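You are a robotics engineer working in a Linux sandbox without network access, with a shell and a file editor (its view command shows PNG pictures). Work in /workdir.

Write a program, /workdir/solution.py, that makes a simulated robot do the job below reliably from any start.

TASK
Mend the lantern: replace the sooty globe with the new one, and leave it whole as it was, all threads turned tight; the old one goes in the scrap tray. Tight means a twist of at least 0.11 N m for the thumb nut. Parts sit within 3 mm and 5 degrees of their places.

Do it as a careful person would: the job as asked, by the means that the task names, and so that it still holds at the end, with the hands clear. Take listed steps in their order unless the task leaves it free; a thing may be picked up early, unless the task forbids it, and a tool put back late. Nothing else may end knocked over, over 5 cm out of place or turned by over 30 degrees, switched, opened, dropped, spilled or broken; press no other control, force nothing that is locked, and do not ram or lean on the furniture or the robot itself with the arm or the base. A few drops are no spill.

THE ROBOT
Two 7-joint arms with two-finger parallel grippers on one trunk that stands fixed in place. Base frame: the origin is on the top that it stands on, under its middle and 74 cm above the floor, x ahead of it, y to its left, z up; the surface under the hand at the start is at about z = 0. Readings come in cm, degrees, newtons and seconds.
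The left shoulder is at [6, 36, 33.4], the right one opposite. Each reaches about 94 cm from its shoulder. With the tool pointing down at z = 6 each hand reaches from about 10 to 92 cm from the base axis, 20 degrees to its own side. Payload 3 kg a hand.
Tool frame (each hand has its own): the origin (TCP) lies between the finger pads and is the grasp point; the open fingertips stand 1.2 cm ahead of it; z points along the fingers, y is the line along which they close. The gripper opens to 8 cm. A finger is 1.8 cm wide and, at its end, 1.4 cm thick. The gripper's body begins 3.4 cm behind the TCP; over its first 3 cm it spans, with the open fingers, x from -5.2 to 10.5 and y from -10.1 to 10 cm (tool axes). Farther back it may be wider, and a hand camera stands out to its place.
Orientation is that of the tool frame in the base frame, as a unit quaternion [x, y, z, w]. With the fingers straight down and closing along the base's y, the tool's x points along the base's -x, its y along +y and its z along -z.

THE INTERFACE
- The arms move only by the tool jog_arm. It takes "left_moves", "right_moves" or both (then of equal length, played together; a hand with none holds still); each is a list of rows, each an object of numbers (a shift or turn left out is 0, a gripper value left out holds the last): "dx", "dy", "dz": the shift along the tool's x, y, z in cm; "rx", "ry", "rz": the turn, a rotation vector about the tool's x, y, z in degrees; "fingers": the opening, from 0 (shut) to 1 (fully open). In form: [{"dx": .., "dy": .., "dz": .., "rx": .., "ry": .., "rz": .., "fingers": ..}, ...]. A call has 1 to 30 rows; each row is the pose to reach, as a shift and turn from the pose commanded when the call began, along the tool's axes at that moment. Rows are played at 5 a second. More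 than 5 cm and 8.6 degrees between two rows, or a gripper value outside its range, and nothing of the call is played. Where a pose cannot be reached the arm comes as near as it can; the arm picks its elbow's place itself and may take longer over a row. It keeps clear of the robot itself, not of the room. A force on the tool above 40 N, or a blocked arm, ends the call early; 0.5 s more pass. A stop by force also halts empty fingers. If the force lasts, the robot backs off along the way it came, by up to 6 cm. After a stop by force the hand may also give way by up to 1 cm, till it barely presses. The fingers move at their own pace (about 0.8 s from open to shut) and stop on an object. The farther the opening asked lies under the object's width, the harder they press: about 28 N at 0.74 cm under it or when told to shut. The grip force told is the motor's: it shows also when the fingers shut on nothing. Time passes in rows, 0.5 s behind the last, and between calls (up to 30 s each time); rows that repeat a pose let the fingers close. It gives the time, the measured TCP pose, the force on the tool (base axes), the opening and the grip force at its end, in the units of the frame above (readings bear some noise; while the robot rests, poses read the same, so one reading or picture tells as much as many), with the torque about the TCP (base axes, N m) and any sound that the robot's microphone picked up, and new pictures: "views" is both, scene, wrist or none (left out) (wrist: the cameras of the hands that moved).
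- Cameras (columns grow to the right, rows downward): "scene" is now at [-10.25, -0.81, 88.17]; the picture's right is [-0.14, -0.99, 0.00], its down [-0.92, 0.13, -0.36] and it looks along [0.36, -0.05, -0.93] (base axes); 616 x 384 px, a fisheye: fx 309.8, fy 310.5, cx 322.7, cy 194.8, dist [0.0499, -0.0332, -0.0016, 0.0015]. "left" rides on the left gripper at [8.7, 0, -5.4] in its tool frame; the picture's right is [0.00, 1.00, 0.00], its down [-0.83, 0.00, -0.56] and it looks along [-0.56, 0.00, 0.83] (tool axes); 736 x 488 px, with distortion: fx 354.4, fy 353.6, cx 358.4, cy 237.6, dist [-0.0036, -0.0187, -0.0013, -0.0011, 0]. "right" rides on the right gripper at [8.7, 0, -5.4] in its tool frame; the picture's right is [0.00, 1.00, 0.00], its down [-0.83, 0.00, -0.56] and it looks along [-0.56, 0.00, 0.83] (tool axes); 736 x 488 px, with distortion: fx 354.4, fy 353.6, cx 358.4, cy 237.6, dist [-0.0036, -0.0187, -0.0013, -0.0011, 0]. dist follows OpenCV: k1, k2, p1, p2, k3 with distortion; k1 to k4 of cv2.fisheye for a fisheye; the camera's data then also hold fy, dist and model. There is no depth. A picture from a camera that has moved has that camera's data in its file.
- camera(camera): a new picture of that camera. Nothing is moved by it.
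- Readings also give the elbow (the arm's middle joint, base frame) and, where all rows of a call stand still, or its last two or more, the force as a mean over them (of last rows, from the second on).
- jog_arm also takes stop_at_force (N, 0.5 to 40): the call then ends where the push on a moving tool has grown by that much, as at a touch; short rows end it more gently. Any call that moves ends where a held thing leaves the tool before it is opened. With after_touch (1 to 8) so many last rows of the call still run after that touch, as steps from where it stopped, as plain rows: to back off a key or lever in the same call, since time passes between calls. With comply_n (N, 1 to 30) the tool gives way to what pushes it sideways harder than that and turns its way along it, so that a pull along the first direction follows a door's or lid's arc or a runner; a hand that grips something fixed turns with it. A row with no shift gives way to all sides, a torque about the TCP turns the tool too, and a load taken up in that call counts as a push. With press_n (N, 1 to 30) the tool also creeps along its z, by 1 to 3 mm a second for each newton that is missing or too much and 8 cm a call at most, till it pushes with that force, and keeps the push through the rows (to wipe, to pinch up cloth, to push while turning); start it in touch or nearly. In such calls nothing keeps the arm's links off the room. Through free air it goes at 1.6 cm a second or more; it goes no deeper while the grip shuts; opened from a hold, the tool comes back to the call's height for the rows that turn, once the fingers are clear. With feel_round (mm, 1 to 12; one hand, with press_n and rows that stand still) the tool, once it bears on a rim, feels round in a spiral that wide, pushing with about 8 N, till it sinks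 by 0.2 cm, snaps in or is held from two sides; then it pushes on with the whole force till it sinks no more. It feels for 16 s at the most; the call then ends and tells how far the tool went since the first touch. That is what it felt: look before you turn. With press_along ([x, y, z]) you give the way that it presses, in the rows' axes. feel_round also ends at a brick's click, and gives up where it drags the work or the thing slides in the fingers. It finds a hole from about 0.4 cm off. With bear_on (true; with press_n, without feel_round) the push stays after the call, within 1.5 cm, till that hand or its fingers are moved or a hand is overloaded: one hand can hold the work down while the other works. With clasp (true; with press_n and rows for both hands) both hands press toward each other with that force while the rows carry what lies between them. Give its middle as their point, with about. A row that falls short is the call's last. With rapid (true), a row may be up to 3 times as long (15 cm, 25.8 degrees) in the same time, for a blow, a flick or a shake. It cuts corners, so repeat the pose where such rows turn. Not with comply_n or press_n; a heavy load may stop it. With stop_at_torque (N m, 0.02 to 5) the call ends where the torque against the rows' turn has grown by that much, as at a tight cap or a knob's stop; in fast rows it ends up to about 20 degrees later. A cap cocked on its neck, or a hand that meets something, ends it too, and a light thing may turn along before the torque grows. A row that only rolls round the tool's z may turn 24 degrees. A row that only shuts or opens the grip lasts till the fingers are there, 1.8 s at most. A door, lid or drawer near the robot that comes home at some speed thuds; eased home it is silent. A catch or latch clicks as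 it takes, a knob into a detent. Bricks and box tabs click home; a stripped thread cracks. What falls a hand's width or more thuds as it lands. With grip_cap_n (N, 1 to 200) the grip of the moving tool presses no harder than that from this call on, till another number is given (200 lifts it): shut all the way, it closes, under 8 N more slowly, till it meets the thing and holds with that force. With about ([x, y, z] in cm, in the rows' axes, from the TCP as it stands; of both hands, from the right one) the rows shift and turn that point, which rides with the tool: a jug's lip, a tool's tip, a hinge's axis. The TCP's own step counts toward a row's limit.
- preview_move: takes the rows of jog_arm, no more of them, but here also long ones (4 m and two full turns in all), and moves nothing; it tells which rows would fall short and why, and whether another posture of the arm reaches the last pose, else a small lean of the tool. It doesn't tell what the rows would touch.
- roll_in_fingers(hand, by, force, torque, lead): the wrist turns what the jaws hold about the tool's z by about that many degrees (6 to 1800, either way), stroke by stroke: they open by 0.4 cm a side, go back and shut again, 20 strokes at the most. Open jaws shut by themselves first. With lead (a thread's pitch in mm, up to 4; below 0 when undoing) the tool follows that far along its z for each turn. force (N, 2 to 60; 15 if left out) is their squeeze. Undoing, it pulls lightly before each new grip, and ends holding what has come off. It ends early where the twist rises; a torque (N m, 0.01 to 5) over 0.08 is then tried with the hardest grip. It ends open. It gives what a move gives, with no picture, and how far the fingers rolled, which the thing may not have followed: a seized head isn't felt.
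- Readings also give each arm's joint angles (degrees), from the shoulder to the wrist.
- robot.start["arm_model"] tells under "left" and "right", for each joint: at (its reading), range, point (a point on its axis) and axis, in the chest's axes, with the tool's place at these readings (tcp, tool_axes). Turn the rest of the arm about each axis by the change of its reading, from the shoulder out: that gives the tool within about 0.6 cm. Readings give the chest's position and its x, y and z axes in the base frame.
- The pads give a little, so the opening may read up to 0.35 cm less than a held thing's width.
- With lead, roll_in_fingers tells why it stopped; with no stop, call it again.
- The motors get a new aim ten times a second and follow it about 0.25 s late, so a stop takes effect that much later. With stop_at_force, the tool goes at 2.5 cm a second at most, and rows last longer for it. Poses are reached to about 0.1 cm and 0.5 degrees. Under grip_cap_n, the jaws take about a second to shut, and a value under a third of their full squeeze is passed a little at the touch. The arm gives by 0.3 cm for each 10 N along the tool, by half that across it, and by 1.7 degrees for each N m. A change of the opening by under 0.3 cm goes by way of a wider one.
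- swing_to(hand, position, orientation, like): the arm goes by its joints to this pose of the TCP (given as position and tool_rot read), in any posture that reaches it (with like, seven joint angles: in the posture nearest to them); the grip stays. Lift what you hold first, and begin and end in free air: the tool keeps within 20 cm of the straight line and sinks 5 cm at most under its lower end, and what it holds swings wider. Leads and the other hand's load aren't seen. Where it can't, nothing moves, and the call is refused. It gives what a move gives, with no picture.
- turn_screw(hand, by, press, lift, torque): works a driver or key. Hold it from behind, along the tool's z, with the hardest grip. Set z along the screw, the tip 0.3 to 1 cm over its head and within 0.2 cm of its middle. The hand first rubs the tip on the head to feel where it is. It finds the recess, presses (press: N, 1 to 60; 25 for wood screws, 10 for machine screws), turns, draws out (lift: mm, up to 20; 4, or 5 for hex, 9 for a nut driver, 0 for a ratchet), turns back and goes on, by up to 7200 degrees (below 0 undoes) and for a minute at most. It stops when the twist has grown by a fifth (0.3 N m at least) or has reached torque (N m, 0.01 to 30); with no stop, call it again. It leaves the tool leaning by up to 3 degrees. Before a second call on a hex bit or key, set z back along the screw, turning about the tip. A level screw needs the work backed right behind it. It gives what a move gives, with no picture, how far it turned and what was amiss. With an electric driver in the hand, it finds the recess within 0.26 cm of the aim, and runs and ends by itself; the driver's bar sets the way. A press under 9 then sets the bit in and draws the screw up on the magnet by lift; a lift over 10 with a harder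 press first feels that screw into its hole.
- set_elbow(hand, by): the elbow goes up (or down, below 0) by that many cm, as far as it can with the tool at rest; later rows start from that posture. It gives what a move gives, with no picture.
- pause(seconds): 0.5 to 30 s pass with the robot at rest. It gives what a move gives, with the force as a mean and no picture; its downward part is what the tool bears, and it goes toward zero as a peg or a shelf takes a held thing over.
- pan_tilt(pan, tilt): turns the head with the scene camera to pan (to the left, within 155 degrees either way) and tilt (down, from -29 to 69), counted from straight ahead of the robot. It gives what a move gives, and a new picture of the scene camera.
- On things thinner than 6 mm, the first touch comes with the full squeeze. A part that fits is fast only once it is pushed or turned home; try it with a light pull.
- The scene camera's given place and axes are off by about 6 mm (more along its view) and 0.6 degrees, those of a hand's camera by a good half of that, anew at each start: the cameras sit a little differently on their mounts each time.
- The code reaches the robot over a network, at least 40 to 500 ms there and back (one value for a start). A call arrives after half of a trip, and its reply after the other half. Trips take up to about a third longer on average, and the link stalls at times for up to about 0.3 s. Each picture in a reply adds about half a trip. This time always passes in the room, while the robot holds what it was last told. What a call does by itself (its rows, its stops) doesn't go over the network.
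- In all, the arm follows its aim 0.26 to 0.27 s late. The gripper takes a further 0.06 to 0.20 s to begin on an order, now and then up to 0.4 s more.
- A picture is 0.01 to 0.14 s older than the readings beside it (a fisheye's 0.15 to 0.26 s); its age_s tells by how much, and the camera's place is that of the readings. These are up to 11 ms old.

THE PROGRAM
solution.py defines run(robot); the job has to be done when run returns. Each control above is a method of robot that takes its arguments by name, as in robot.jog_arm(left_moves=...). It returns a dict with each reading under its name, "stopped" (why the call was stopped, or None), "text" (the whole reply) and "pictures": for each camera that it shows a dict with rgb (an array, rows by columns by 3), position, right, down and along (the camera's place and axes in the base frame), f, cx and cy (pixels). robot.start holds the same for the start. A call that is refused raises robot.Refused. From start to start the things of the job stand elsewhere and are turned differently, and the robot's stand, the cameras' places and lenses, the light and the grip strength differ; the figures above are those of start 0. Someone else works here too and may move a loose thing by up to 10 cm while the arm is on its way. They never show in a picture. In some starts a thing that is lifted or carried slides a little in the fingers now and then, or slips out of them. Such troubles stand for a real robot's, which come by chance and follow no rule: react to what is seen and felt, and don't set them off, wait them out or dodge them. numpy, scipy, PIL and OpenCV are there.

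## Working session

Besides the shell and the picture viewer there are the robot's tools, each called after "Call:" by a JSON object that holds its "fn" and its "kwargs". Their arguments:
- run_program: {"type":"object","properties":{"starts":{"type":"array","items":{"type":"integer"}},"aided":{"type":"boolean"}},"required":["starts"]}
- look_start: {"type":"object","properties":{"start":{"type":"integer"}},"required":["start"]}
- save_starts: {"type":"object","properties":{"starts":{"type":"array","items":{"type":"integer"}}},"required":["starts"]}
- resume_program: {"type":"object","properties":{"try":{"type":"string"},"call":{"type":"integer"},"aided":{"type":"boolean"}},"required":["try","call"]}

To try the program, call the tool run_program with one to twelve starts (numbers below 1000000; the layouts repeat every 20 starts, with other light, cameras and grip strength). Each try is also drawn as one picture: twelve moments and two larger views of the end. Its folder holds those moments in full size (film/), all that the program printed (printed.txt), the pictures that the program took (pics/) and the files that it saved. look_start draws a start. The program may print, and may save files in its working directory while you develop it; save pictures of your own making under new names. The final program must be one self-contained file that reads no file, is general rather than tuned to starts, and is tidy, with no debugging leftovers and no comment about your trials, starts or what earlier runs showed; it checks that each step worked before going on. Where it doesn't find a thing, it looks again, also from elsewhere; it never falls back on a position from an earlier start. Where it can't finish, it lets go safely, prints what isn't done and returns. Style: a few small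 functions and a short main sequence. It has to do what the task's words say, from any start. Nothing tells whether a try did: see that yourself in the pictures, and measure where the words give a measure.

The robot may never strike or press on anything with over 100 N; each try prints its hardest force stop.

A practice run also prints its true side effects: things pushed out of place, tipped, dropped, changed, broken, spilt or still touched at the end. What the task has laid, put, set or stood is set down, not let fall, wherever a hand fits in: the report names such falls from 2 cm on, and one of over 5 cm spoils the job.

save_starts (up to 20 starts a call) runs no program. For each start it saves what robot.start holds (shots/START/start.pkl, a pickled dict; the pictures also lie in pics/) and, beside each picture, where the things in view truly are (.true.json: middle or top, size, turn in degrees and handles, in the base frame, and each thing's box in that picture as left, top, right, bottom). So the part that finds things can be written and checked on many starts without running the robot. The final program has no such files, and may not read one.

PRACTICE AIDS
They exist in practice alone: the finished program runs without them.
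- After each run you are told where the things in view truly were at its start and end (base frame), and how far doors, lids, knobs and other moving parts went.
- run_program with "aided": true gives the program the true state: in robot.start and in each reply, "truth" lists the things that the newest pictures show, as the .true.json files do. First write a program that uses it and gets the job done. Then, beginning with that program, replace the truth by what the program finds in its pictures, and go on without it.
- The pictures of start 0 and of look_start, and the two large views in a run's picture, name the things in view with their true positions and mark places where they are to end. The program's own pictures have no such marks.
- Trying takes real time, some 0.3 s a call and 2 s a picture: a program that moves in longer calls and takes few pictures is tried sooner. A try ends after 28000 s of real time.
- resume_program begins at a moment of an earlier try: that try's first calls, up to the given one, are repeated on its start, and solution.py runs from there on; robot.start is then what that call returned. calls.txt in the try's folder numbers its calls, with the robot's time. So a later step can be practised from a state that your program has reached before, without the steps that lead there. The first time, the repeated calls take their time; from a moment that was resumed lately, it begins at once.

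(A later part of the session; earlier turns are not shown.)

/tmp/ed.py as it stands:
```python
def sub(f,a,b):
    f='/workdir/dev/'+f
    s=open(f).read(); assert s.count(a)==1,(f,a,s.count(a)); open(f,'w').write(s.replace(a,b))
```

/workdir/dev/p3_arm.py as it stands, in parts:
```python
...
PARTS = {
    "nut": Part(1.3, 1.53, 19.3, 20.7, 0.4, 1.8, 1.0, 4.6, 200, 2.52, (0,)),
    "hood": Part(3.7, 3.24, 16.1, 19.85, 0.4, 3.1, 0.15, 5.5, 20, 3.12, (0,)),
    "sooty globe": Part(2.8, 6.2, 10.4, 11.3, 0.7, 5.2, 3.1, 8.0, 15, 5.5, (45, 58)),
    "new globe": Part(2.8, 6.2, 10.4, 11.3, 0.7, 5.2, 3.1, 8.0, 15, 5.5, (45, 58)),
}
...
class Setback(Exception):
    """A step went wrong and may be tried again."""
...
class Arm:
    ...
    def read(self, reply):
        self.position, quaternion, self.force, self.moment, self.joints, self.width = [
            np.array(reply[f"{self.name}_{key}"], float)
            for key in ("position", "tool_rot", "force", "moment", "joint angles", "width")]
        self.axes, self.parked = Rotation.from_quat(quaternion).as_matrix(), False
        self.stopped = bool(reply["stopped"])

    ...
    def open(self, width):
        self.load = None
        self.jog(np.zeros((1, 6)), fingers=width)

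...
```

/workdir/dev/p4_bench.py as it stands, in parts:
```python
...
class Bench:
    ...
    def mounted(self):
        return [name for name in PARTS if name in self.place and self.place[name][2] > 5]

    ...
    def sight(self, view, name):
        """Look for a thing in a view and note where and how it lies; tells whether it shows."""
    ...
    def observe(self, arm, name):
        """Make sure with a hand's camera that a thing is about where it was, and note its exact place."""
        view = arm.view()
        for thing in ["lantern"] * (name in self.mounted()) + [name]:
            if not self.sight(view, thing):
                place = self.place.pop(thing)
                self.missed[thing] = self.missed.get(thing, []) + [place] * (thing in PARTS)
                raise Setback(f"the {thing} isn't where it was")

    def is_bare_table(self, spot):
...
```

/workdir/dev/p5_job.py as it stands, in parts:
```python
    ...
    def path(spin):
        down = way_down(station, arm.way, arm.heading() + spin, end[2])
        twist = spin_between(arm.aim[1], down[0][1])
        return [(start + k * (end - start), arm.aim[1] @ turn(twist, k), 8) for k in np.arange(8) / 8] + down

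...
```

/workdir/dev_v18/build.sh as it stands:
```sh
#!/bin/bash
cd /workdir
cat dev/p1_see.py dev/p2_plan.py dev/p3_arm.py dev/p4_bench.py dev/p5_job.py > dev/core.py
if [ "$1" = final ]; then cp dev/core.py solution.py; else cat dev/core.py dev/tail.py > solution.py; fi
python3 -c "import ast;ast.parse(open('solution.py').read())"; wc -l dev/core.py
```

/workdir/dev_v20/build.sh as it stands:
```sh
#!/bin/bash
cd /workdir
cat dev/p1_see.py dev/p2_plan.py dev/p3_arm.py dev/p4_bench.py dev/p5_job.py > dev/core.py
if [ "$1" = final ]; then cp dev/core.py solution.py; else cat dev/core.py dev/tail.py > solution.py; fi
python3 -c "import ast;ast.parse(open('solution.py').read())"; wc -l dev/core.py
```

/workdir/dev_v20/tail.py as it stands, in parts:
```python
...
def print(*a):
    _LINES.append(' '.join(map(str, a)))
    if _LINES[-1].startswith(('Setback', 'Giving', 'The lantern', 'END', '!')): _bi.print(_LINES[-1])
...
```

Call:
{"fn": "run_program", "kwargs": {"starts": [6,17,18,23,32,13,19,9], "aided": true}}

```text
start 6: the program ran to its end; ended at 838 s after 445 calls; force stops 0; side effects: none; picture: runs/022_start6/film.png
truly, at the start (base frame, cm): gas lantern middle [22.0, 19.6, 10.4], turned -68.0 degrees; new globe middle [51.2, 17.6, 3.1], turned 146.0 degrees; hood middle [22.0, 19.6, 17.7], turned -68.0 degrees; thumb nut middle [22.0, 19.6, 20.1], turned -68.0 degrees; sooty globe middle [22.0, 19.6, 13.5], turned -68.0 degrees; scrap tray top [32.5, -9.7, 0.4], turned -97.0 degrees; leaflet middle [54.9, -16.6, 13.3], turned -97.0 degrees
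truly, at the end (base frame, cm): gas lantern middle [21.6, 20.2, 10.4], turned -65.0 degrees; new globe middle [21.6, 20.2, 13.5], turned 84.0 degrees; hood middle [21.5, 20.2, 17.7], turned -72.0 degrees; thumb nut middle [21.6, 20.2, 20.0], turned -67.0 degrees; sooty globe middle [32.1, -10.1, 3.5], turned 2.0 degrees; scrap tray top [32.5, -9.7, 0.4], turned -97.0 degrees
Setback: the hood is no longer between the fingers.
The lantern is mended.
END clock 837.6 calls 445 views 79 cpu 57

start 17: the program ran to its end; ended at 886 s after 522 calls; force stops 0; side effects: none; picture: runs/022_start17/film.png
truly, at the start (base frame, cm): gas lantern middle [37.6, -4.8, 10.4], turned -92.0 degrees; new globe middle [13.5, 19.3, 3.1], turned -119.0 degrees; hood middle [37.6, -4.8, 17.7], turned -92.0 degrees; thumb nut middle [37.6, -4.8, 20.1], turned -92.0 degrees; sooty globe middle [37.6, -4.8, 13.5], turned -92.0 degrees; scrap tray top [21.3, -20.0, 0.4], turned -112.0 degrees; leaflet middle [62.2, -14.8, 13.3], turned -85.0 degrees
truly, at the end (base frame, cm): gas lantern middle [37.2, -4.2, 10.4], turned -86.0 degrees; new globe middle [37.3, -4.2, 13.5], turned -150.0 degrees; hood middle [37.3, -4.2, 17.7], turned -74.0 degrees; thumb nut middle [37.2, -4.2, 20.0], turned -14.0 degrees; sooty globe middle [21.0, -20.1, 3.5], turned -85.0 degrees; scrap tray top [21.3, -20.0, 0.4], turned -112.0 degrees
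Setback: the nut is no longer between the fingers.
Setback: the lantern isn't where it was.
The lantern is mended.
END clock 886.3 calls 522 views 92 cpu 91

start 18: the program ran to its end; ended at 769 s after 485 calls; force stops 0; side effects: none; picture: runs/022_start18/film.png
truly, at the start (base frame, cm): gas lantern middle [34.2, 2.2, 10.4], turned -65.0 degrees; new globe middle [26.7, 27.0, 3.1], turned -33.0 degrees; hood middle [34.2, 2.2, 17.7], turned -65.0 degrees; thumb nut middle [34.2, 2.2, 20.1], turned -65.0 degrees; sooty globe middle [34.2, 2.2, 13.5], turned -65.0 degrees; scrap tray top [25.9, -24.1, 0.4], turned -92.0 degrees; leaflet middle [52.4, -29.4, 13.3], turned -89.0 degrees
truly, at the end (base frame, cm): gas lantern middle [33.7, 2.9, 10.4], turned -60.0 degrees; new globe middle [33.8, 2.9, 13.5], turned -34.0 degrees; hood middle [33.7, 2.8, 17.7], turned -60.0 degrees; thumb nut middle [33.7, 2.9, 20.0], turned 15.0 degrees; sooty globe middle [25.9, -24.2, 3.5], turned -58.0 degrees; scrap tray top [25.9, -24.1, 0.4], turned -92.0 degrees
Setback: the lantern isn't where it was.
Setback: the lantern isn't where it was.
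Setback: the lantern isn't where it was.
Setback: the lantern isn't where it was.
Setback: the lantern isn't where it was.
Setback: the lantern isn't where it was.
Setback: the lantern isn't where it was.
The lantern is mended.
END clock 769.2 calls 485 views 94 cpu 96

start 23: the program ran to its end; ended at 1088 s after 531 calls; force stops 0; side effects: none; picture: runs/022_start23/film.png
truly, at the start (base frame, cm): gas lantern middle [16.1, 16.3, 10.4], turned -88.0 degrees; new globe middle [18.1, 28.7, 3.1], turned 130.0 degrees; hood middle [16.1, 16.3, 17.7], turned -88.0 degrees; thumb nut middle [16.1, 16.3, 20.1], turned -88.0 degrees; sooty globe middle [16.1, 16.3, 13.5], turned -88.0 degrees; scrap tray top [19.4, -6.8, 0.4], turned -91.0 degrees; leaflet middle [44.5, 3.9, 13.3], turned -83.0 degrees
truly, at the end (base frame, cm): gas lantern middle [16.0, 16.5, 10.4], turned -86.0 degrees; new globe middle [16.0, 16.6, 13.5], turned 4.0 degrees; hood middle [16.0, 16.5, 17.7], turned -65.0 degrees; thumb nut middle [16.0, 16.5, 20.0], turned 39.0 degrees; sooty globe middle [19.0, -6.0, 3.5], turned -83.0 degrees; scrap tray top [19.4, -6.8, 0.4], turned -91.0 degrees
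Setback: the fingers closed to 0.0 cm, not on the new globe.
Setback: the lantern isn't where it was.
The lantern is mended.
END clock 1087.7 calls 531 views 89 cpu 84

start 32: the program ran to its end; ended at 796 s after 429 calls; force stops 0; side effects: none; picture: runs/022_start32/film.png
truly, at the start (base frame, cm): gas lantern middle [20.8, 20.0, 10.4], turned -83.0 degrees; new globe middle [8.9, 6.7, 3.1], turned -23.0 degrees; hood middle [20.8, 20.0, 17.7], turned -83.0 degrees; thumb nut middle [20.8, 20.0, 20.1], turned -83.0 degrees; sooty globe middle [20.8, 20.0, 13.5], turned -83.0 degrees; scrap tray top [19.6, -8.9, 0.4], turned -10.0 degrees
truly, at the end (base frame, cm): gas lantern middle [20.9, 20.8, 10.4], turned -84.0 degrees; new globe middle [20.9, 20.8, 13.5], turned -30.0 degrees; hood middle [20.9, 20.8, 17.7], turned 135.0 degrees; thumb nut middle [20.9, 20.8, 20.0], turned -117.0 degrees; sooty globe middle [20.0, -8.0, 3.5], turned -107.0 degrees; scrap tray top [19.6, -8.9, 0.4], turned -10.0 degrees
The lantern is mended.
END clock 795.7 calls 429 views 73 cpu 51

start 13: the program ran to its end; ended at 775 s after 433 calls; force stops 0; side effects: none; picture: runs/022_start13/film.png
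truly, at the start (base frame, cm): gas lantern middle [34.7, 2.7, 10.4], turned -135.0 degrees; new globe middle [25.2, 19.2, 3.1], turned -41.0 degrees; hood middle [34.7, 2.7, 17.7], turned -135.0 degrees; thumb nut middle [34.7, 2.7, 20.1], turned -135.0 degrees; sooty globe middle [34.7, 2.7, 13.5], turned -135.0 degrees; scrap tray top [23.1, -15.6, 0.4], turned -71.0 degrees; leaflet middle [59.8, -21.6, 13.3], turned -97.0 degrees
truly, at the end (base frame, cm): gas lantern middle [34.8, 2.4, 10.4], turned -146.0 degrees; new globe middle [34.8, 2.5, 13.5], turned -56.0 degrees; hood middle [34.8, 2.4, 17.7], turned -132.0 degrees; thumb nut middle [34.8, 2.4, 20.0], turned -122.0 degrees; sooty globe middle [23.0, -16.0, 3.5], turned -161.0 degrees; scrap tray top [23.1, -15.6, 0.4], turned -71.0 degrees
The lantern is mended.
END clock 774.6 calls 433 views 74 cpu 52

start 19: the program ran to its end; ended at 767 s after 442 calls; force stops 0; side effects: none; picture: runs/022_start19/film.png
truly, at the start (base frame, cm): gas lantern middle [17.7, 5.9, 10.4], turned -68.0 degrees; new globe middle [25.3, 20.9, 3.1], turned 76.0 degrees; hood middle [17.7, 5.9, 17.7], turned -68.0 degrees; thumb nut middle [17.7, 5.9, 20.1], turned -68.0 degrees; scrap tray top [33.4, -13.2, 0.4], turned -108.0 degrees; leaflet middle [61.9, -3.1, 13.3], turned -89.0 degrees
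truly, at the end (base frame, cm): gas lantern middle [18.2, 6.3, 10.4], turned -68.0 degrees; new globe middle [18.1, 6.2, 13.5], turned 69.0 degrees; hood middle [18.3, 6.3, 17.7], turned -67.0 degrees; thumb nut middle [18.2, 6.3, 20.0], turned 38.0 degrees; sooty globe middle [33.0, -12.9, 3.5], turned -61.0 degrees; scrap tray top [33.4, -13.2, 0.4], turned -108.0 degrees
The lantern is mended.
END clock 767.4 calls 442 views 75 cpu 54

start 9: the program ran to its end; ended at 773 s after 462 calls; force stops 0; side effects: none; picture: runs/022_start9/film.png
truly, at the start (base frame, cm): gas lantern middle [22.1, -6.2, 10.4], turned -131.0 degrees; new globe middle [26.9, 11.9, 3.1], turned 64.0 degrees; hood middle [22.1, -6.2, 17.7], turned -131.0 degrees; thumb nut middle [22.1, -6.2, 20.1], turned -131.0 degrees; sooty globe middle [22.1, -6.2, 13.5], turned -131.0 degrees; scrap tray top [28.5, -26.9, 0.4], turned -75.0 degrees; leaflet middle [59.4, -21.4, 13.3], turned -92.0 degrees
truly, at the end (base frame, cm): gas lantern middle [21.0, -5.9, 10.4], turned -130.0 degrees; new globe middle [21.0, -5.8, 13.5], turned 56.0 degrees; hood middle [20.9, -5.8, 17.7], turned -127.0 degrees; thumb nut middle [21.0, -5.9, 20.0], turned 2.0 degrees; sooty globe middle [29.0, -27.1, 3.5], turned -81.0 degrees; scrap tray top [28.5, -26.9, 0.4], turned -75.0 degrees
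The lantern is mended.
END clock 773.4 calls 462 views 80 cpu 66
```

```bash
cd /workdir; for s in 17 18 23; do echo == $s; grep -B4 "Setback: the lantern" runs/022_start$s/log.txt | cut -c1-190 | head -16; done; echo; grep -B22 -A8 "Setback: the fingers" runs/022_start23/log.txt | cut -c1-200
```

```text
== 17
219  388.9 l seat<put_on              p[37.62 -4.54 15.61] F[0.4 0.5 0.5] Mz0.02 w5.52 g15.3 q7 4 stopped in row 6 (left hand): the force on the tool changed by as much as was asked; the com
220  390.0 l open<let_go              p[37.61 -4.54 15.61] F[ 0.3  0.9 -0.3] Mz0.0 w7.99 g0.0 q7 4 
221  391.6 l let_go<seat              p[37.62 -4.5  20.58] F[-0.9 -0.3  1.1] Mz-0.02 w7.99 g0.1 q7 5 
      sight v39 call 222 lantern False score 0.09 [37.65 -4.45  0.  ] lie 0 0.0 true [37.5  -4.5   0.05] tilt 0
Setback: the lantern isn't where it was.
== 18
        fit examine v[28] sooty globe [33.71  2.42 10.48  0.    0.  ] seen 0.90 err [-0.09  0.02  0.08] tilt 0 yaw -59.0
      sight v28 call 171 sooty globe True score 1.00 [33.71  2.42 10.48] lie 0 0.0 true [33.8  2.4 10.4] tilt 0
172  292.8 r approach<reach_for       p[33.6   2.38 20.05] F[ 1.   0.7 -0.2] Mz0.02 w7.97 g0.0 q7 0 
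      sight v29 call 173 lantern False score 0.15 [33.79  2.45  0.  ] lie 0 0.0 true [33.9   2.4   0.05] tilt 0
Setback: the lantern isn't where it was.
--
        fit examine v[31] sooty globe [33.7   2.41 10.38  0.    0.  ] seen 0.92 err [-0.1   0.01 -0.02] tilt 0 yaw -59.0
      sight v31 call 181 sooty globe True score 1.00 [33.7   2.41 10.38] lie 0 0.0 true [33.8  2.4 10.4] tilt 0
182  307.8 r approach<reach_for       p[33.61  2.37 20.28] F[-0.2  0.5  0.1] Mz0.0 w7.97 g0.0 q7 1 
      sight v32 call 183 lantern False score 0.19 [33.8   2.44  0.  ] lie 0 0.0 true [33.9   2.4   0.05] tilt 0
Setback: the lantern isn't where it was.
--
        fit examine v[34] sooty globe [33.7   2.4  10.38  0.    0.  ] seen 0.90 err [-0.1  -0.   -0.02] tilt 0 yaw -59.0
      sight v34 call 191 sooty globe True score 1.00 [33.7   2.4  10.38] lie 0 0.0 true [33.8  2.4 10.4] tilt 0
192  322.5 r approach<reach_for       p[33.5   2.41 20.1 ] F[0.4 0.  0. ] Mz0.0 w7.97 g0.0 q7 1 
      sight v35 call 193 lantern False score 0.19 [33.8   2.42  0.  ] lie 0 0.0 true [33.9   2.4   0.05] tilt 0
== 23
287  620.9 l seat<put_on              p[16.25 16.32 15.66] F[0.2 0.3 0.1] Mz0.04 w5.49 g16.0 q7 9 stopped in row 6 (left hand): the force on the tool changed by as much as was asked; the com
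288  622.2 l open<let_go              p[16.24 16.42 15.66] F[ 0.6 -0.1  0.8] Mz0.02 w7.98 g0.1 q7 9 
289  624.2 l let_go<seat              p[16.2  16.32 20.68] F[ 0.   0.4 -0.3] Mz0.02 w7.98 g0.1 q7 8 
      sight v47 call 290 lantern False score 0.08 [16.05 16.56  0.  ] lie 0 0.0 true [16.   16.5   0.05] tilt 0
Setback: the lantern isn't where it was.

197  428.9 l swing<go_over            p[18.41 28.79 35.99] F[-0.3  0.  -1. ] Mz0.01 w7.97 g0.0 q7 9 
   preview left hand would fall short: row 7, 8, 9 (row 7: the arm would meet the robot's body; short by 3.5 cm and 0.0 degrees; no clear posture reaches the last pose from here; it does with the tool
199  431.5 l swing<go_over            p[18.39 28.84 36.04] F[0.5 0.2 0. ] Mz0.01 w7.97 g0.2 q7 20 
   preview left hand would fall short: row 7, 8, 9 (row 7: the arm would meet the robot's body; short by 2.2 cm and 0.0 degrees; no clear posture reaches the last pose from here; it does with the tool
201  434.0 l swing<go_over            p[18.39 28.83 35.97] F[0.5 0.2 0. ] Mz-0.01 w7.97 g0.0 q7 4 
   preview left hand would fall short: row 7, 8, 9 (row 7: the arm would meet the robot's body; short by 2.2 cm and 0.0 degrees; no clear posture reaches the last pose from here; it does with the tool
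203  437.4 l swing<go_over            p[18.39 28.77 35.98] F[-0.4  0.2 -0.2] Mz0.02 w7.97 g0.0 q7 52 
   preview left hand would fall short: row 7, 8, 9 (row 7: the arm would meet the robot's body; short by 3.5 cm and 0.0 degrees; no clear posture reaches the last pose from here; it does with the tool
205  439.1 l open<reach_for           p[18.4  28.78 36.  ] F[-0.7 -0.4  0.4] Mz-0.01 w7.97 g0.1 q7 52 
206  441.7 l swing<go_over            p[18.41 28.8  36.  ] F[ 0.3 -0.9  0.5] Mz-0.03 w7.97 g0.1 q7 17 
208  443.6 l approach<reach_for       p[18.4  28.79 35.99] F[ 0.4 -0.6  1.2] Mz0.0 w7.97 g0.0 q7 17 
        fit examine v[33] new globe [18.11 28.78  0.    0.    0.  ] seen 0.69 err [0.01 0.08 0.  ] tilt 0 yaw 130.0
      sight v33 call 209 new globe True score 0.81 [18.11 28.78  0.  ] lie 0 0.0 true [18.1 28.7  0. ] tilt 0
210  446.7 l approach<reach_for       p[18.12 28.81 22.88] F[ 0.  -0.1 -0.1] Mz-0.01 w7.97 g0.0 q7 12 
        fit examine v[34] new globe [18.11 28.78  0.    0.    0.  ] seen 0.90 err [0.01 0.08 0.  ] tilt 0 yaw 130.0
      sight v34 call 211 new globe True score 0.97 [18.11 28.78  0.  ] lie 0 0.0 true [18.1 28.7  0. ] tilt 0
212  449.9 l approach<reach_for       p[18.23 28.64  9.93] F[-0.7 -0.4  0. ] Mz0.0 w7.97 g0.0 q7 6 
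        fit examine v[35] new globe [18.1  28.77  0.    0.    0.  ] seen 0.75 err [0.   0.07 0.  ] tilt 0 yaw 130.0
      sight v35 call 213 new globe True score 1.00 [18.1  28.77  0.  ] lie 0 0.0 true [18.1 28.7  0. ] tilt 0
214  452.2 l close_in<fetch           p[18.06 28.73  8.32] F[-0.4 -1.3  0. ] Mz0.03 w7.97 g0.1 q7 4 
215  454.9 l close_in<fetch           p[18.09 28.79  5.06] F[-0.2 -0.3  0.8] Mz-0.01 w7.97 g0.1 q7 1 
216  460.2 l close_on<put_on          p[18.09 28.79  5.04] F[-0.2  0.   0.1] Mz0.0 w0.0 g0.1 q7 1 
Setback: the fingers closed to 0.0 cm, not on the new globe.
217  462.0 l open<free_hands          p[18.09 28.79  5.04] F[0.  0.4 0.5] Mz-0.02 w8.01 g0.1 q7 1 
218  465.4 l rise<free_hands          p[17.96 28.88 35.99] F[ 0.8 -0.6 -0.2] Mz-0.04 w8.01 g0.1 q7 15 
   options new globe [('left', 58, 0), ('left', 45, 0)] [np.float64(1.0), np.float64(5.9)]
219  470.8 l open<reach_for           p[17.98 28.87 35.99] F[ 0.  -0.5  1.1] Mz0.01 w8.01 g0.1 q7 15 
220  472.6 l swing<go_over            p[18.11 28.76 36.03] F[-0.7  0.   0. ] Mz0.03 w8.01 g0.1 q7 21 
   preview left hand would fall short: row 7, 8, 9 (row 7: the arm would meet the robot's body; short by 2.5 cm and 0.0 degrees; no clear posture reaches the last pose from here; it does with the tool
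222  475.3 l swing<go_over            p[18.13 28.75 36.07] F[-0.5  0.2 -0.3] Mz0.01 w8.01 g0.1 q7 3 
   preview left hand would fall short: row 7, 8, 9 (row 7: the arm would meet the robot's body; short by 2.5 cm and 0.0 degrees; no clear posture reaches the last pose from here; it does with the tool
```

```bash
cd /workdir; awk '/Setback: the fingers/{f=1} f' runs/022_start23/log.txt | grep -v "preview\|swing<\|fit exam" | sed -n 4,50p | cut -c1-170; cat /tmp/vw.py; grep -h "sight.* lantern" runs/022_*/log.txt runs/021_*/log.txt | awk '{print $7,$9}' | sort -k2 -n | head -30 | tr '\n' ';'
```

```text
   options new globe [('left', 58, 0), ('left', 45, 0)] [np.float64(1.0), np.float64(5.9)]
219  470.8 l open<reach_for           p[17.98 28.87 35.99] F[ 0.  -0.5  1.1] Mz0.01 w8.01 g0.1 q7 15 
232  488.2 l open<reach_for           p[18.06 28.8  36.02] F[-0.4  0.3 -0.1] Mz0.0 w8.01 g0.1 q7 32 
235  491.9 l approach<reach_for       p[18.14 28.76 35.99] F[ 0.3 -0.7 -0.9] Mz-0.01 w8.01 g0.1 q7 17 
      sight v36 call 236 new globe True score 0.76 [26.39 23.43  0.  ] lie 0 0.0 true [26.4 23.3  0. ] tilt 0
   options new globe [('right', 0, 0), ('right', 25, 0)] [np.float64(0.4)]
237  496.4 r open<reach_for           p[ 14.26 -96.4   47.53] F[-0.6  0.4 -0.3] Mz-0.03 w8.01 g0.0 q7 0 
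241  509.6 r approach<reach_for       p[26.43 23.44 36.01] F[-0.4  0.3 -0.5] Mz-0.01 w8.01 g0.1 q7 -130 
      sight v37 call 242 new globe True score 0.76 [26.42 23.29  0.  ] lie 0 0.0 true [26.4 23.3  0. ] tilt 0
243  512.6 r approach<reach_for       p[26.49 23.33 22.99] F[-0.1 -0.1 -0.3] Mz0.02 w8.01 g0.0 q7 -125 
        match new globe 0.64 [26.42 23.29  0.  ] 0 0.0
        match new globe 0.33 [26.62 23.16  0.  ] 90 13.0
      sight v38 call 244 new globe True score 0.85 [26.43 23.28  0.  ] lie 0 0.0 true [26.4 23.3  0. ] tilt 0
245  515.7 r approach<reach_for       p[26.18 23.24  9.74] F[-0.2  0.7  0.2] Mz0.05 w8.01 g0.0 q7 -118 
        match new globe 0.64 [26.35 23.2   0.  ] 0 0.0
        match new globe 0.41 [25.94 23.09  0.  ] 90 12.0
      sight v39 call 246 new globe True score 0.88 [26.39 23.29  0.  ] lie 0 0.0 true [26.4 23.3  0. ] tilt 0
247  518.1 r close_in<put_right       p[26.36 23.26  8.53] F[-0.3  0.9 -0.3] Mz-0.01 w8.01 g0.1 q7 -118 
248  520.9 r close_in<put_right       p[26.41 23.33  5.46] F[-0.6 -0.4 -0.1] Mz0.0 w8.01 g0.0 q7 -117 
249  523.6 r close_on<put_right       p[26.42 23.33  5.47] F[-0.3  0.3  1.2] Mz-0.02 w5.51 g13.4 q7 -117 
250  525.4 r lift<put_right           p[26.46 23.3   6.47] F[ 0.6  0.  -0.6] Mz0.04 w5.51 g13.2 q7 -117 
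   options lantern [('right', 45, 0), ('left', 45, 0), ('left', 58, 0), ('right', 58, 0)] [np.float64(5.7)]
252  540.3 r carry_over<go_over       p[26.57 23.18 28.14] F[ 0.1  0.6 -1.3] Mz0.01 w5.51 g12.9 q7 -127 
253  542.8 r carry_over<go_over       p[28.95 34.97 28.1 ] F[ 0.9  0.2 -1.1] Mz0.01 w5.51 g12.8 q7 -83 
254  545.5 r set_down<set_aside       p[28.95 34.91  9.32] F[-0.6  0.4 -1.7] Mz-0.01 w5.51 g13.7 q7 -80 
255  551.6 r set_down<set_aside       p[28.97 35.05  5.5 ] F[-0.9 -0.1 -0.1] Mz-0.01 w5.5 g13.1 q7 -80 stopped in row 26 (right hand): the force on the tool changed by as
256  553.2 r open<let_go              p[28.97 35.04  5.48] F[0.  0.4 0.9] Mz0.02 w8.0 g0.0 q7 -80 
257  555.2 r let_go<set_down          p[28.97 35.07 10.53] F[ 0.3 -0.5 -0.1] Mz0.04 w8.0 g0.1 q7 -81 
        match new globe 0.63 [28.87 35.03  0.  ] 0 0.0
        match new globe 0.38 [28.51 35.24  0.  ] 90 149.0
      sight v40 call 258 new globe True score 0.84 [28.98 35.02  0.  ] lie 0 0.0 true [29. 35.  0.] tilt 0
   options new globe [('left', 58, 0), ('left', 45, 0)] [np.float64(5.8), np.float64(5.9)]
259  561.0 l open<reach_for           p[14.29 96.3  47.51] F[-0.5  0.2  0.2] Mz-0.01 w8.01 g0.1 q7 -0 
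260  563.9 r rise<park                p[28.87 34.95 35.96] F[0.5 0.3 0.9] Mz0.01 w8.0 g0.0 q7 -85 
264  576.9 l approach<reach_for       p[28.97 35.03 36.  ] F[-0.3 -0.2  0.7] Mz0.04 w8.01 g0.0 q7 27 
      sight v41 call 265 new globe True score 0.74 [29.05 35.09  0.  ] lie 0 0.0 true [29. 35.  0.] tilt 0
266  580.0 l approach<reach_for       p[28.99 35.12 22.91] F[-0.5 -0.7 -1. ] Mz0.01 w8.01 g0.0 q7 18 
      sight v42 call 267 new globe True score 0.90 [29.   35.11  0.  ] lie 0 0.0 true [29. 35.  0.] tilt 0
268  583.0 l approach<reach_for       p[29.02 35.2   9.69] F[1.  0.6 0.1] Mz-0.01 w8.01 g0.2 q7 8 
        match new globe 0.52 [29.   35.11  0.  ] 0 0.0
        match new globe 0.25 [28.72 34.5   0.  ] 90 45.0
      sight v43 call 269 new globe True score 0.77 [29.01 35.1   0.  ] lie 0 0.0 true [29. 35.  0.] tilt 0
270  585.4 l close_in<fetch           p[29.04 35.09  8.09] F[-0.7 -1.2 -0.7] Mz-0.02 w8.01 g0.2 q7 6 
271  588.2 l close_in<fetch           p[29.01 35.05  5.25] F[-0.4 -0.6 -0.3] Mz0.0 w8.01 g0.2 q7 4 
272  591.0 l close_on<put_on          p[29.01 35.06  5.26] F[ 0.1 -0.3  0. ] Mz0.02 w5.54 g13.6 q7 4 
273  592.7 l lift<put_on              p[29.   35.06  6.26] F[ 0.2 -0.5 -0.9] Mz-0.03 w5.54 g13.9 q7 5 
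275  596.2 l carry_over<go_over       p[29.15 35.03 27.81] F[ 0.4 -0.9 -1.4] Mz0.01 w5.5 g16.4 q7 21 
import pickle,sys,cv2,numpy as np
d=sys.argv[1]; ids=[int(x) for x in sys.argv[3:]]
L=pickle.load(open(d+'/log.pkl','rb'))
ims=[]
for i in ids:
    v=L['views'][i]; im=cv2.imdecode(v['rgb'],1)[...,::-1].copy()
    im=cv2.resize(im,(736,488)); cv2.putText(im,f"v{i} {v['camera']}",(5,20),0,0.7,(0,0,255),2); ims.append(im)
while len(ims)%2: ims.append(0*ims[0])
cv2.imwrite(sys.argv[2],np.vstack([np.hstack(ims[k:k+2]) for k in range(0,len(ims),2)]))
score [15.52;score [15.96;score [15.96;score [15.97;score [15.97;score [15.97;score [15.98;score [15.98;score [15.98;score [15.99;score [15.99;score [16.;score [16.;score [16.;score [16.01;score [16.02;score [16.02;score [16.05;score [16.05;score [16.05;score [16.06;score [16.06;score [16.06;score [16.07;score [16.07;score [16.08;score [16.08;score [16.08;score [16.09;score [16.1;
```

```bash
cd /workdir; python3 /tmp/vw.py runs/022_start18 /tmp/o.png 28 29; grep -h "sight.* lantern" runs/022_*/log.txt | awk '{print $8}' | sort -n | head -40 | tr '\n' ' '; echo; grep -h "fit examine.* lantern" runs/022_*/log.txt | sed 's/.*seen/seen/' | sort -k2 -n | head -24 | cut -c1-50
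```

```text
0.07 0.08 0.09 0.09 0.12 0.15 0.18 0.19 0.19 0.25 0.34 0.39 0.41 0.42 0.44 0.44 0.44 0.45 0.45 0.45 0.45 0.45 0.46 0.46 0.46 0.46 0.46 0.46 0.46 0.46 0.46 0.46 0.46 0.47 0.47 0.47 0.47 0.47 0.47 0.47 
seen 0.21 err [ 0.01 -0.1  -0.05] tilt 0 yaw -77.0
seen 0.21 err [ 0.04  0.02 -0.05] tilt 0 yaw -86.0
seen 0.22 err [ 0.02  0.03 -0.05] tilt 0 yaw -86.0
seen 0.22 err [ 0.05 -0.06 -0.05] tilt 0 yaw -83.0
seen 0.22 err [ 0.09  0.03 -0.05] tilt 0 yaw -86.0
seen 0.22 err [ 0.09  0.03 -0.05] tilt 0 yaw -86.0
seen 0.22 err [-0.03 -0.04 -0.05] tilt 0 yaw -83.0
seen 0.22 err [-0.05  0.02 -0.05] tilt 0 yaw -123.
seen 0.22 err [-0.08 -0.02 -0.05] tilt 0 yaw -88.0
seen 0.23 err [ 0.    0.03 -0.05] tilt 0 yaw -65.0
seen 0.23 err [ 0.01 -0.01 -0.05] tilt 0 yaw -61.0
seen 0.23 err [ 0.02 -0.02 -0.05] tilt 0 yaw -58.0
seen 0.23 err [ 0.02 -0.03 -0.05] tilt 0 yaw -58.0
seen 0.23 err [ 0.02 -0.07 -0.05] tilt 0 yaw -58.0
seen 0.23 err [ 0.07 -0.03 -0.05] tilt 0 yaw -131.
seen 0.23 err [ 0.09 -0.06 -0.05] tilt 0 yaw -135.
seen 0.23 err [-0.02  0.06 -0.05] tilt 0 yaw -92.0
seen 0.23 err [-0.02 -0.02 -0.05] tilt 0 yaw -59.0
seen 0.23 err [-0.02 -0.03 -0.05] tilt 0 yaw -68.0
seen 0.23 err [-0.02 -0.07 -0.05] tilt 0 yaw -83.0
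seen 0.23 err [-0.03 -0.11 -0.05] tilt 0 yaw -131.
seen 0.23 err [-0.06 -0.05 -0.05] tilt 0 yaw -59.0
seen 0.23 err [-0.09  0.07 -0.05] tilt 0 yaw -58.0
seen 0.23 err [-0.09 -0.02 -0.05] tilt 0 yaw -83.0
```

View /tmp/o.png

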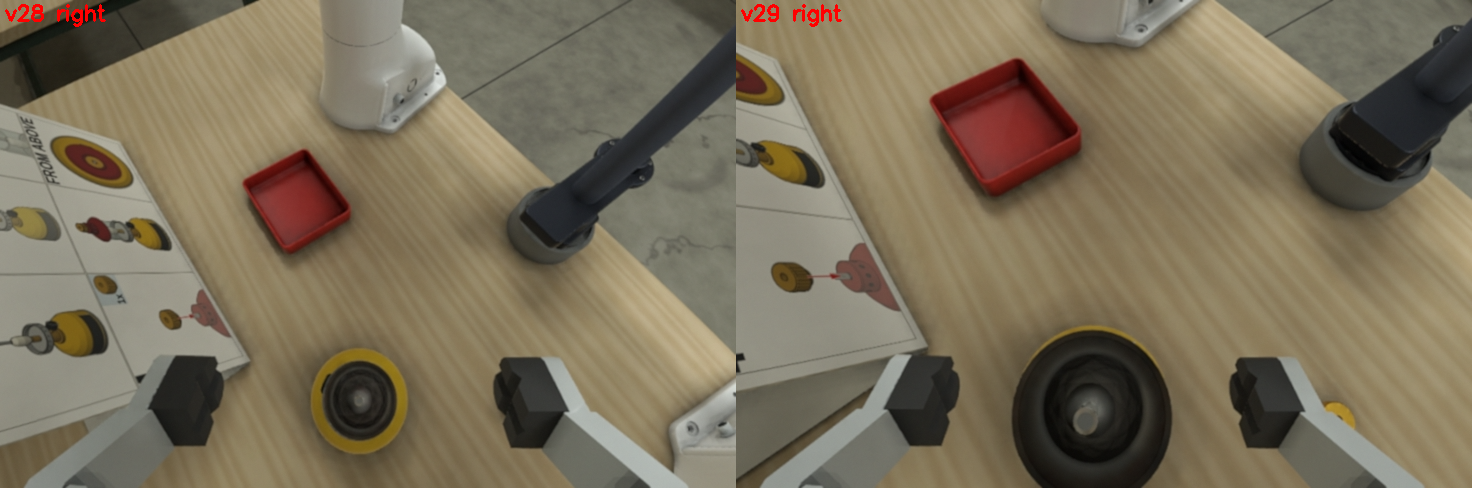

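```bash
cd /workdir; python3 - <<'E'
import sys; sys.path.insert(0,'/tmp')
from ed import sub
f='p4_bench.py'
sub(f,'''        for thing in ["lantern"] * (name in self.mounted()) + [name]:
            if not self.sight(view, thing):
                place = self.place.pop(thing)
                self.missed[thing] = self.missed.get(thing, []) + [place] * (thing in PARTS)
                raise Setback(f"the {thing} isn't where it was")
''','''        lost = [thing for thing in ["lantern"] * (name in self.mounted()) + [name] if not self.sight(view, thing)]
        if name in lost:
            place = self.place.pop(lost[0])
            if lost[0] in PARTS:
                self.missed.setdefault(name, []).append(place)
            raise Setback(f"the {lost[0]} isn't where it was")
''')
E
dev/build.sh
cat > /tmp/snug.py <<'E'
import sys,re
for d in sys.argv[1:]:
    L=open(d+'/log.txt').read().split('\n'); out=[]
    for l in L:
        if 'TRUTH' in l: out.append('['+l.split('rel')[1].strip()+' z'+l.split('nut')[1].split(',')[2].split(']')[0]+']')
        elif ' roll<snug_up' in l: out.append(re.search(r'Mz(\S+)',l).group(1).replace('0.','.'))
        elif ' close_on<regrip' in l and out: out.append('|g'+re.search(r' g(\S+)',l).group(1))
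    print(d[5:],' '.join(out))
E
python3 /tmp/snug.py runs/022_*; grep -c "thread_on" runs/022_*/log.txt
```

```text
1220 dev/core.py
022_start13 [50.0 z 20.0] |g27.9 .01 .02 .07 .03 .09 .08 .13 .13 .09 .09 .15 .16 .14 .24 [24.0 z 20.0]
022_start17 [90.0 z 20.0] |g25.6 .04 .05 .06 .11 .11 .18 .1 .2 .19 [72.0 z 20.1]
022_start18 [97.0 z 20.0] |g37.7 .03 -.01 .04 .06 .05 .12 .1 .14 .1 .07 .15 .2 [75.0 z 20.1]
022_start19 [131.0 z 20.0] |g38.2 .05 -.03 .06 .05 .03 .05 .06 .1 .05 .14 .17 .15 .18 [106.0 z 20.1]
022_start23 [147.0 z 20.0] |g32.5 .04 .03 .1 .11 .12 .12 .07 .1 .06 .03 .08 .15 .18 [126.0 z 20.0]
022_start32 [-9.0 z 20.0] |g33.9 .06 .08 .08 .04 .08 .01 .06 .08 .11 .1 .13 .18 .17 [-33.0 z 20.1]
022_start6 [17.0 z 20.0] |g36.0 .05 .05 .09 .07 .18 .11 .25 [-2.0 z 20.1]
022_start9 [156.0 z 20.0] |g40.9 .1 .02 .09 .07 .06 .14 .13 .06 .03 .04 .08 .11 .16 .17 [132.0 z 20.0]
runs/022_start13/log.txt:24
runs/022_start17/log.txt:18
runs/022_start18/log.txt:12
runs/022_start19/log.txt:16
runs/022_start23/log.txt:28
runs/022_start32/log.txt:14
runs/022_start6/log.txt:12
runs/022_start9/log.txt:14
```

Call:
{"fn": "run_program", "kwargs": {"starts": [40,41,42,43,44,45,47,48,50,51,54,55], "aided": true}}

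```text
start 40: the program ran to its end; ended at 734 s after 419 calls; force stops 0; side effects: none; picture: runs/023_start40/film.png
truly, at the start (base frame, cm): gas lantern middle [25.0, 5.0, 10.4], turned -98.0 degrees; new globe middle [10.4, 15.8, 3.1], turned 119.0 degrees; hood middle [25.0, 5.0, 17.7], turned -98.0 degrees; thumb nut middle [25.0, 5.0, 20.1], turned -98.0 degrees; sooty globe middle [25.0, 5.0, 13.5], turned -98.0 degrees; scrap tray top [26.4, -11.7, 0.4], turned -83.0 degrees; leaflet middle [56.8, -12.7, 13.3], turned -91.0 degrees
truly, at the end (base frame, cm): gas lantern middle [25.1, 5.9, 10.4], turned -88.0 degrees; new globe middle [25.0, 5.9, 13.5], turned 115.0 degrees; hood middle [25.1, 5.9, 17.7], turned -88.0 degrees; thumb nut middle [25.1, 5.9, 20.0], turned -21.0 degrees; sooty globe middle [26.3, -12.0, 3.5], turned -144.0 degrees; scrap tray top [26.4, -11.7, 0.4], turned -83.0 degrees
The lantern is mended.
END clock 733.8 calls 419 views 73 cpu 50

start 41: the program ran to its end; ended at 690 s after 437 calls; force stops 0; side effects: none; picture: runs/023_start41/film.png
truly, at the start (base frame, cm): gas lantern middle [30.2, 20.5, 10.4], turned -87.0 degrees; new globe middle [32.6, 35.6, 3.1], turned -84.0 degrees; hood middle [30.2, 20.5, 17.7], turned -87.0 degrees; thumb nut middle [30.2, 20.5, 20.1], turned -87.0 degrees; sooty globe middle [30.2, 20.5, 13.5], turned -87.0 degrees; scrap tray top [20.5, 4.0, 0.4], turned -119.0 degrees; leaflet middle [56.7, 4.7, 13.3], turned -111.0 degrees
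truly, at the end (base frame, cm): gas lantern middle [30.3, 20.8, 10.4], turned -88.0 degrees; new globe middle [30.4, 20.7, 13.5], turned -88.0 degrees; hood middle [30.3, 20.8, 17.7], turned -88.0 degrees; thumb nut middle [30.3, 20.8, 20.0], turned -89.0 degrees; sooty globe middle [20.1, 4.0, 3.5], turned -142.0 degrees; scrap tray top [20.5, 4.0, 0.4], turned -119.0 degrees
The lantern is mended.
END clock 690.0 calls 437 views 72 cpu 49

start 42: the program ran to its end; ended at 816 s after 422 calls; force stops 0; side effects: none; picture: runs/023_start42/film.png
truly, at the start (base frame, cm): gas lantern middle [35.7, 2.6, 10.4], turned -96.0 degrees; new globe middle [19.8, 10.5, 3.1], turned 79.0 degrees; hood middle [35.7, 2.6, 17.7], turned -96.0 degrees; thumb nut middle [35.7, 2.6, 20.1], turned -96.0 degrees; sooty globe middle [35.7, 2.6, 13.5], turned -96.0 degrees; scrap tray top [19.6, -4.9, 0.4], turned -84.0 degrees; leaflet middle [53.8, -28.9, 13.3], turned -107.0 degrees
truly, at the end (base frame, cm): gas lantern middle [35.7, 3.3, 10.4], turned -87.0 degrees; new globe middle [35.8, 3.3, 13.5], turned 80.0 degrees; hood middle [35.8, 3.3, 17.7], turned -162.0 degrees; thumb nut middle [35.7, 3.3, 20.0], turned -91.0 degrees; sooty globe middle [20.0, -5.1, 3.5], turned -97.0 degrees
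The lantern is mended.
END clock 815.5 calls 422 views 74 cpu 51

start 43: the program ran to its end; ended at 768 s after 414 calls; force stops 0; side effects: none; picture: runs/023_start43/film.png
truly, at the start (base frame, cm): gas lantern middle [16.1, 16.3, 10.4], turned -88.0 degrees; new globe middle [18.1, 28.7, 3.1], turned 130.0 degrees; hood middle [16.1, 16.3, 17.7], turned -88.0 degrees; thumb nut middle [16.1, 16.3, 20.1], turned -88.0 degrees; sooty globe middle [16.1, 16.3, 13.5], turned -88.0 degrees; scrap tray top [19.4, -6.8, 0.4], turned -91.0 degrees; leaflet middle [44.5, 3.9, 13.3], turned -83.0 degrees
truly, at the end (base frame, cm): gas lantern middle [16.2, 16.9, 10.4], turned -86.0 degrees; new globe middle [16.2, 16.9, 13.5], turned 124.0 degrees; hood middle [16.2, 16.9, 17.7], turned -140.0 degrees; thumb nut middle [16.2, 16.9, 20.0], turned 116.0 degrees; sooty globe middle [18.9, -7.0, 3.5], turned -81.0 degrees; scrap tray top [19.4, -6.8, 0.4], turned -91.0 degrees
The lantern is mended.
END clock 768.2 calls 414 views 72 cpu 48

start 44: the program ran to its end; ended at 911 s after 466 calls; force stops 0; side effects: none; picture: runs/023_start44/film.png
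truly, at the start (base frame, cm): gas lantern middle [26.6, 16.5, 10.4], turned -97.0 degrees; new globe middle [41.5, 27.6, 3.1], turned 26.0 degrees; hood middle [26.6, 16.5, 17.7], turned -97.0 degrees; thumb nut middle [26.6, 16.5, 20.1], turned -97.0 degrees; sooty globe middle [26.6, 16.5, 13.5], turned -97.0 degrees; scrap tray top [21.1, -0.1, 0.4], turned -91.0 degrees; leaflet middle [59.4, -11.7, 13.3], turned -104.0 degrees
truly, at the end (base frame, cm): gas lantern middle [27.1, 17.5, 10.4], turned -97.0 degrees; new globe middle [27.2, 17.5, 13.5], turned 19.0 degrees; hood middle [27.1, 17.5, 17.7], turned -111.0 degrees; thumb nut middle [27.1, 17.5, 20.0], turned -113.0 degrees; sooty globe middle [21.1, 0.1, 3.5], turned -104.0 degrees; scrap tray top [21.1, -0.1, 0.4], turned -91.0 degrees
Setback: the hood doesn't sink home.
The lantern is mended.
END clock 910.8 calls 466 views 82 cpu 55

start 45: the program ran to its end; ended at 789 s after 440 calls; force stops 0; side effects: none; picture: runs/023_start45/film.png
truly, at the start (base frame, cm): gas lantern middle [21.7, 21.9, 10.4], turned -117.0 degrees; new globe middle [29.0, 34.9, 3.1], turned 137.0 degrees; hood middle [21.7, 21.9, 17.7], turned -117.0 degrees; thumb nut middle [21.7, 21.9, 20.1], turned -117.0 degrees; sooty globe middle [21.7, 21.9, 13.5], turned -117.0 degrees; scrap tray top [13.3, 0.1, 0.4], turned -81.0 degrees; leaflet middle [59.8, -5.2, 13.3], turned -93.0 degrees
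truly, at the end (base frame, cm): gas lantern middle [21.7, 22.5, 10.4], turned -119.0 degrees; new globe middle [21.7, 22.4, 13.5], turned 130.0 degrees; hood middle [21.7, 22.4, 17.7], turned -89.0 degrees; thumb nut middle [21.7, 22.5, 20.0], turned 176.0 degrees; sooty globe middle [13.0, 0.0, 3.5], turned -113.0 degrees; scrap tray top [13.3, 0.1, 0.4], turned -81.0 degrees
The lantern is mended.
END clock 789.3 calls 440 views 74 cpu 47

start 47: the program ran to its end; ended at 669 s after 401 calls; force stops 0; side effects: none; picture: runs/023_start47/film.png
truly, at the start (base frame, cm): gas lantern middle [24.2, 9.6, 10.4], turned -114.0 degrees; new globe middle [37.2, 14.1, 3.1], turned 128.0 degrees; hood middle [24.2, 9.6, 17.7], turned -114.0 degrees; thumb nut middle [24.2, 9.6, 20.1], turned -114.0 degrees; sooty globe middle [24.2, 9.6, 13.5], turned -114.0 degrees; scrap tray top [33.2, -16.5, 0.4], turned -60.0 degrees; leaflet middle [63.8, -20.8, 13.3], turned -91.0 degrees; scrap tray middle [33.2, -16.5, 1.5], turned -60.0 degrees
truly, at the end (base frame, cm): gas lantern middle [24.5, 11.3, 10.4], turned -102.0 degrees; new globe middle [24.5, 11.3, 13.5], turned 121.0 degrees; hood middle [24.5, 11.3, 17.7], turned -104.0 degrees; thumb nut middle [24.5, 11.3, 20.0], turned -43.0 degrees; sooty globe middle [33.0, -16.0, 3.5], turned -95.0 degrees; scrap tray top [33.2, -16.5, 0.4], turned -60.0 degrees
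The lantern is mended.
END clock 669.3 calls 401 views 72 cpu 49

start 48: the program ran to its end; ended at 779 s after 420 calls; force stops 0; side effects: none; picture: runs/023_start48/film.png
truly, at the start (base frame, cm): gas lantern middle [39.2, 0.6, 10.4], turned -108.0 degrees; new globe middle [29.5, 19.4, 3.1], turned 5.0 degrees; hood middle [39.2, 0.6, 17.7], turned -108.0 degrees; thumb nut middle [39.2, 0.6, 20.1], turned -108.0 degrees; sooty globe middle [39.2, 0.6, 13.5], turned -108.0 degrees; scrap tray top [21.3, -10.5, 0.4], turned -56.0 degrees; leaflet middle [62.1, -21.5, 13.3], turned -93.0 degrees
truly, at the end (base frame, cm): gas lantern middle [40.0, 1.6, 10.4], turned -104.0 degrees; new globe middle [40.0, 1.5, 13.5], turned -1.0 degrees; hood middle [40.1, 1.5, 17.7], turned -90.0 degrees; thumb nut middle [40.0, 1.6, 20.0], turned -99.0 degrees; sooty globe middle [21.0, -9.8, 3.5], turned -97.0 degrees; scrap tray top [21.3, -10.5, 0.4], turned -56.0 degrees
The lantern is mended.
END clock 778.7 calls 420 views 75 cpu 50

start 50: the program ran to its end; ended at 708 s after 428 calls; force stops 0; side effects: none; picture: runs/023_start50/film.png
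truly, at the start (base frame, cm): gas lantern middle [21.6, -3.5, 10.4], turned -72.0 degrees; new globe middle [22.0, 13.1, 3.1], turned -47.0 degrees; hood middle [21.6, -3.5, 17.7], turned -72.0 degrees; thumb nut middle [21.6, -3.5, 20.1], turned -72.0 degrees; sooty globe middle [21.6, -3.5, 13.5], turned -72.0 degrees; scrap tray top [25.9, -24.7, 0.4], turned -113.0 degrees; leaflet middle [50.8, -21.3, 13.3], turned -81.0 degrees
truly, at the end (base frame, cm): gas lantern middle [21.7, -1.9, 10.4], turned -45.0 degrees; new globe middle [21.7, -1.9, 13.5], turned -56.0 degrees; hood middle [21.7, -2.0, 17.7], turned -26.0 degrees; thumb nut middle [21.7, -1.9, 20.0], turned 153.0 degrees; sooty globe middle [26.1, -24.8, 3.5], turned -31.0 degrees; scrap tray top [25.9, -24.7, 0.4], turned -113.0 degrees
Setback: the sooty globe is no longer between the fingers.
The lantern is mended.
END clock 708.4 calls 428 views 77 cpu 55

start 51: the program ran to its end; ended at 716 s after 444 calls; force stops 0; side effects: none; picture: runs/023_start51/film.png
truly, at the start (base frame, cm): gas lantern middle [30.7, 10.1, 10.4], turned -18.0 degrees; new globe middle [27.8, 27.4, 3.1], turned 115.0 degrees; hood middle [30.7, 10.1, 17.7], turned -18.0 degrees; thumb nut middle [30.7, 10.1, 20.1], turned -18.0 degrees; sooty globe middle [30.7, 10.1, 13.5], turned -18.0 degrees; scrap tray top [21.1, -13.1, 0.4], turned -121.0 degrees
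truly, at the end (base frame, cm): gas lantern middle [30.3, 11.0, 10.4], turned -23.0 degrees; new globe middle [30.3, 11.0, 13.5], turned 107.0 degrees; hood middle [30.3, 11.0, 17.7], turned -36.0 degrees; thumb nut middle [30.3, 11.0, 20.0], turned 139.0 degrees; sooty globe middle [21.1, -12.9, 3.5], turned -14.0 degrees; scrap tray top [21.1, -13.1, 0.4], turned -121.0 degrees
The lantern is mended.
END clock 716.2 calls 444 views 77 cpu 51

start 54: the program ran to its end; ended at 765 s after 420 calls; force stops 0; side effects: none; picture: runs/023_start54/film.png
truly, at the start (base frame, cm): gas lantern middle [37.4, 0.6, 10.4], turned -124.0 degrees; new globe middle [25.9, 23.5, 3.1], turned -93.0 degrees; hood middle [37.4, 0.6, 17.7], turned -124.0 degrees; thumb nut middle [37.4, 0.6, 20.1], turned -124.0 degrees; sooty globe middle [37.4, 0.6, 13.5], turned -124.0 degrees; scrap tray top [20.2, -23.0, 0.4], turned -128.0 degrees; leaflet middle [60.3, -25.3, 13.3], turned -102.0 degrees
truly, at the end (base frame, cm): gas lantern middle [37.3, 0.9, 10.4], turned -120.0 degrees; new globe middle [37.2, 0.9, 13.5], turned -96.0 degrees; hood middle [37.3, 0.9, 17.7], turned -126.0 degrees; thumb nut middle [37.3, 0.9, 20.0], turned 72.0 degrees; sooty globe middle [19.9, -23.9, 3.5], turned -118.0 degrees
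The lantern is mended.
END clock 765.1 calls 420 views 75 cpu 49

start 55: the program ran to its end; ended at 871 s after 487 calls; force stops 0; side effects: none; picture: runs/023_start55/film.png
truly, at the start (base frame, cm): gas lantern middle [47.0, 21.0, 10.4], turned -90.0 degrees; new globe middle [32.7, 39.4, 3.1], turned -178.0 degrees; hood middle [47.0, 21.0, 17.7], turned -90.0 degrees; thumb nut middle [47.0, 21.0, 20.1], turned -90.0 degrees; sooty globe middle [47.0, 21.0, 13.5], turned -90.0 degrees; scrap tray top [24.7, 15.1, 0.4], turned 86.0 degrees; leaflet middle [58.9, -20.5, 13.3], turned -74.0 degrees
truly, at the end (base frame, cm): gas lantern middle [47.2, 21.8, 10.4], turned -83.0 degrees; new globe middle [47.2, 21.8, 13.5], turned -172.0 degrees; hood middle [47.2, 21.7, 17.7], turned -83.0 degrees; thumb nut middle [47.2, 21.8, 20.0], turned 155.0 degrees; sooty globe middle [24.0, 15.1, 3.5], turned -34.0 degrees; scrap tray top [24.7, 15.1, 0.4], turned 86.0 degrees
Setback: the new globe isn't where it was.
Setback: the new globe is no longer between the fingers.
The lantern is mended.
END clock 870.6 calls 487 views 82 cpu 62
```

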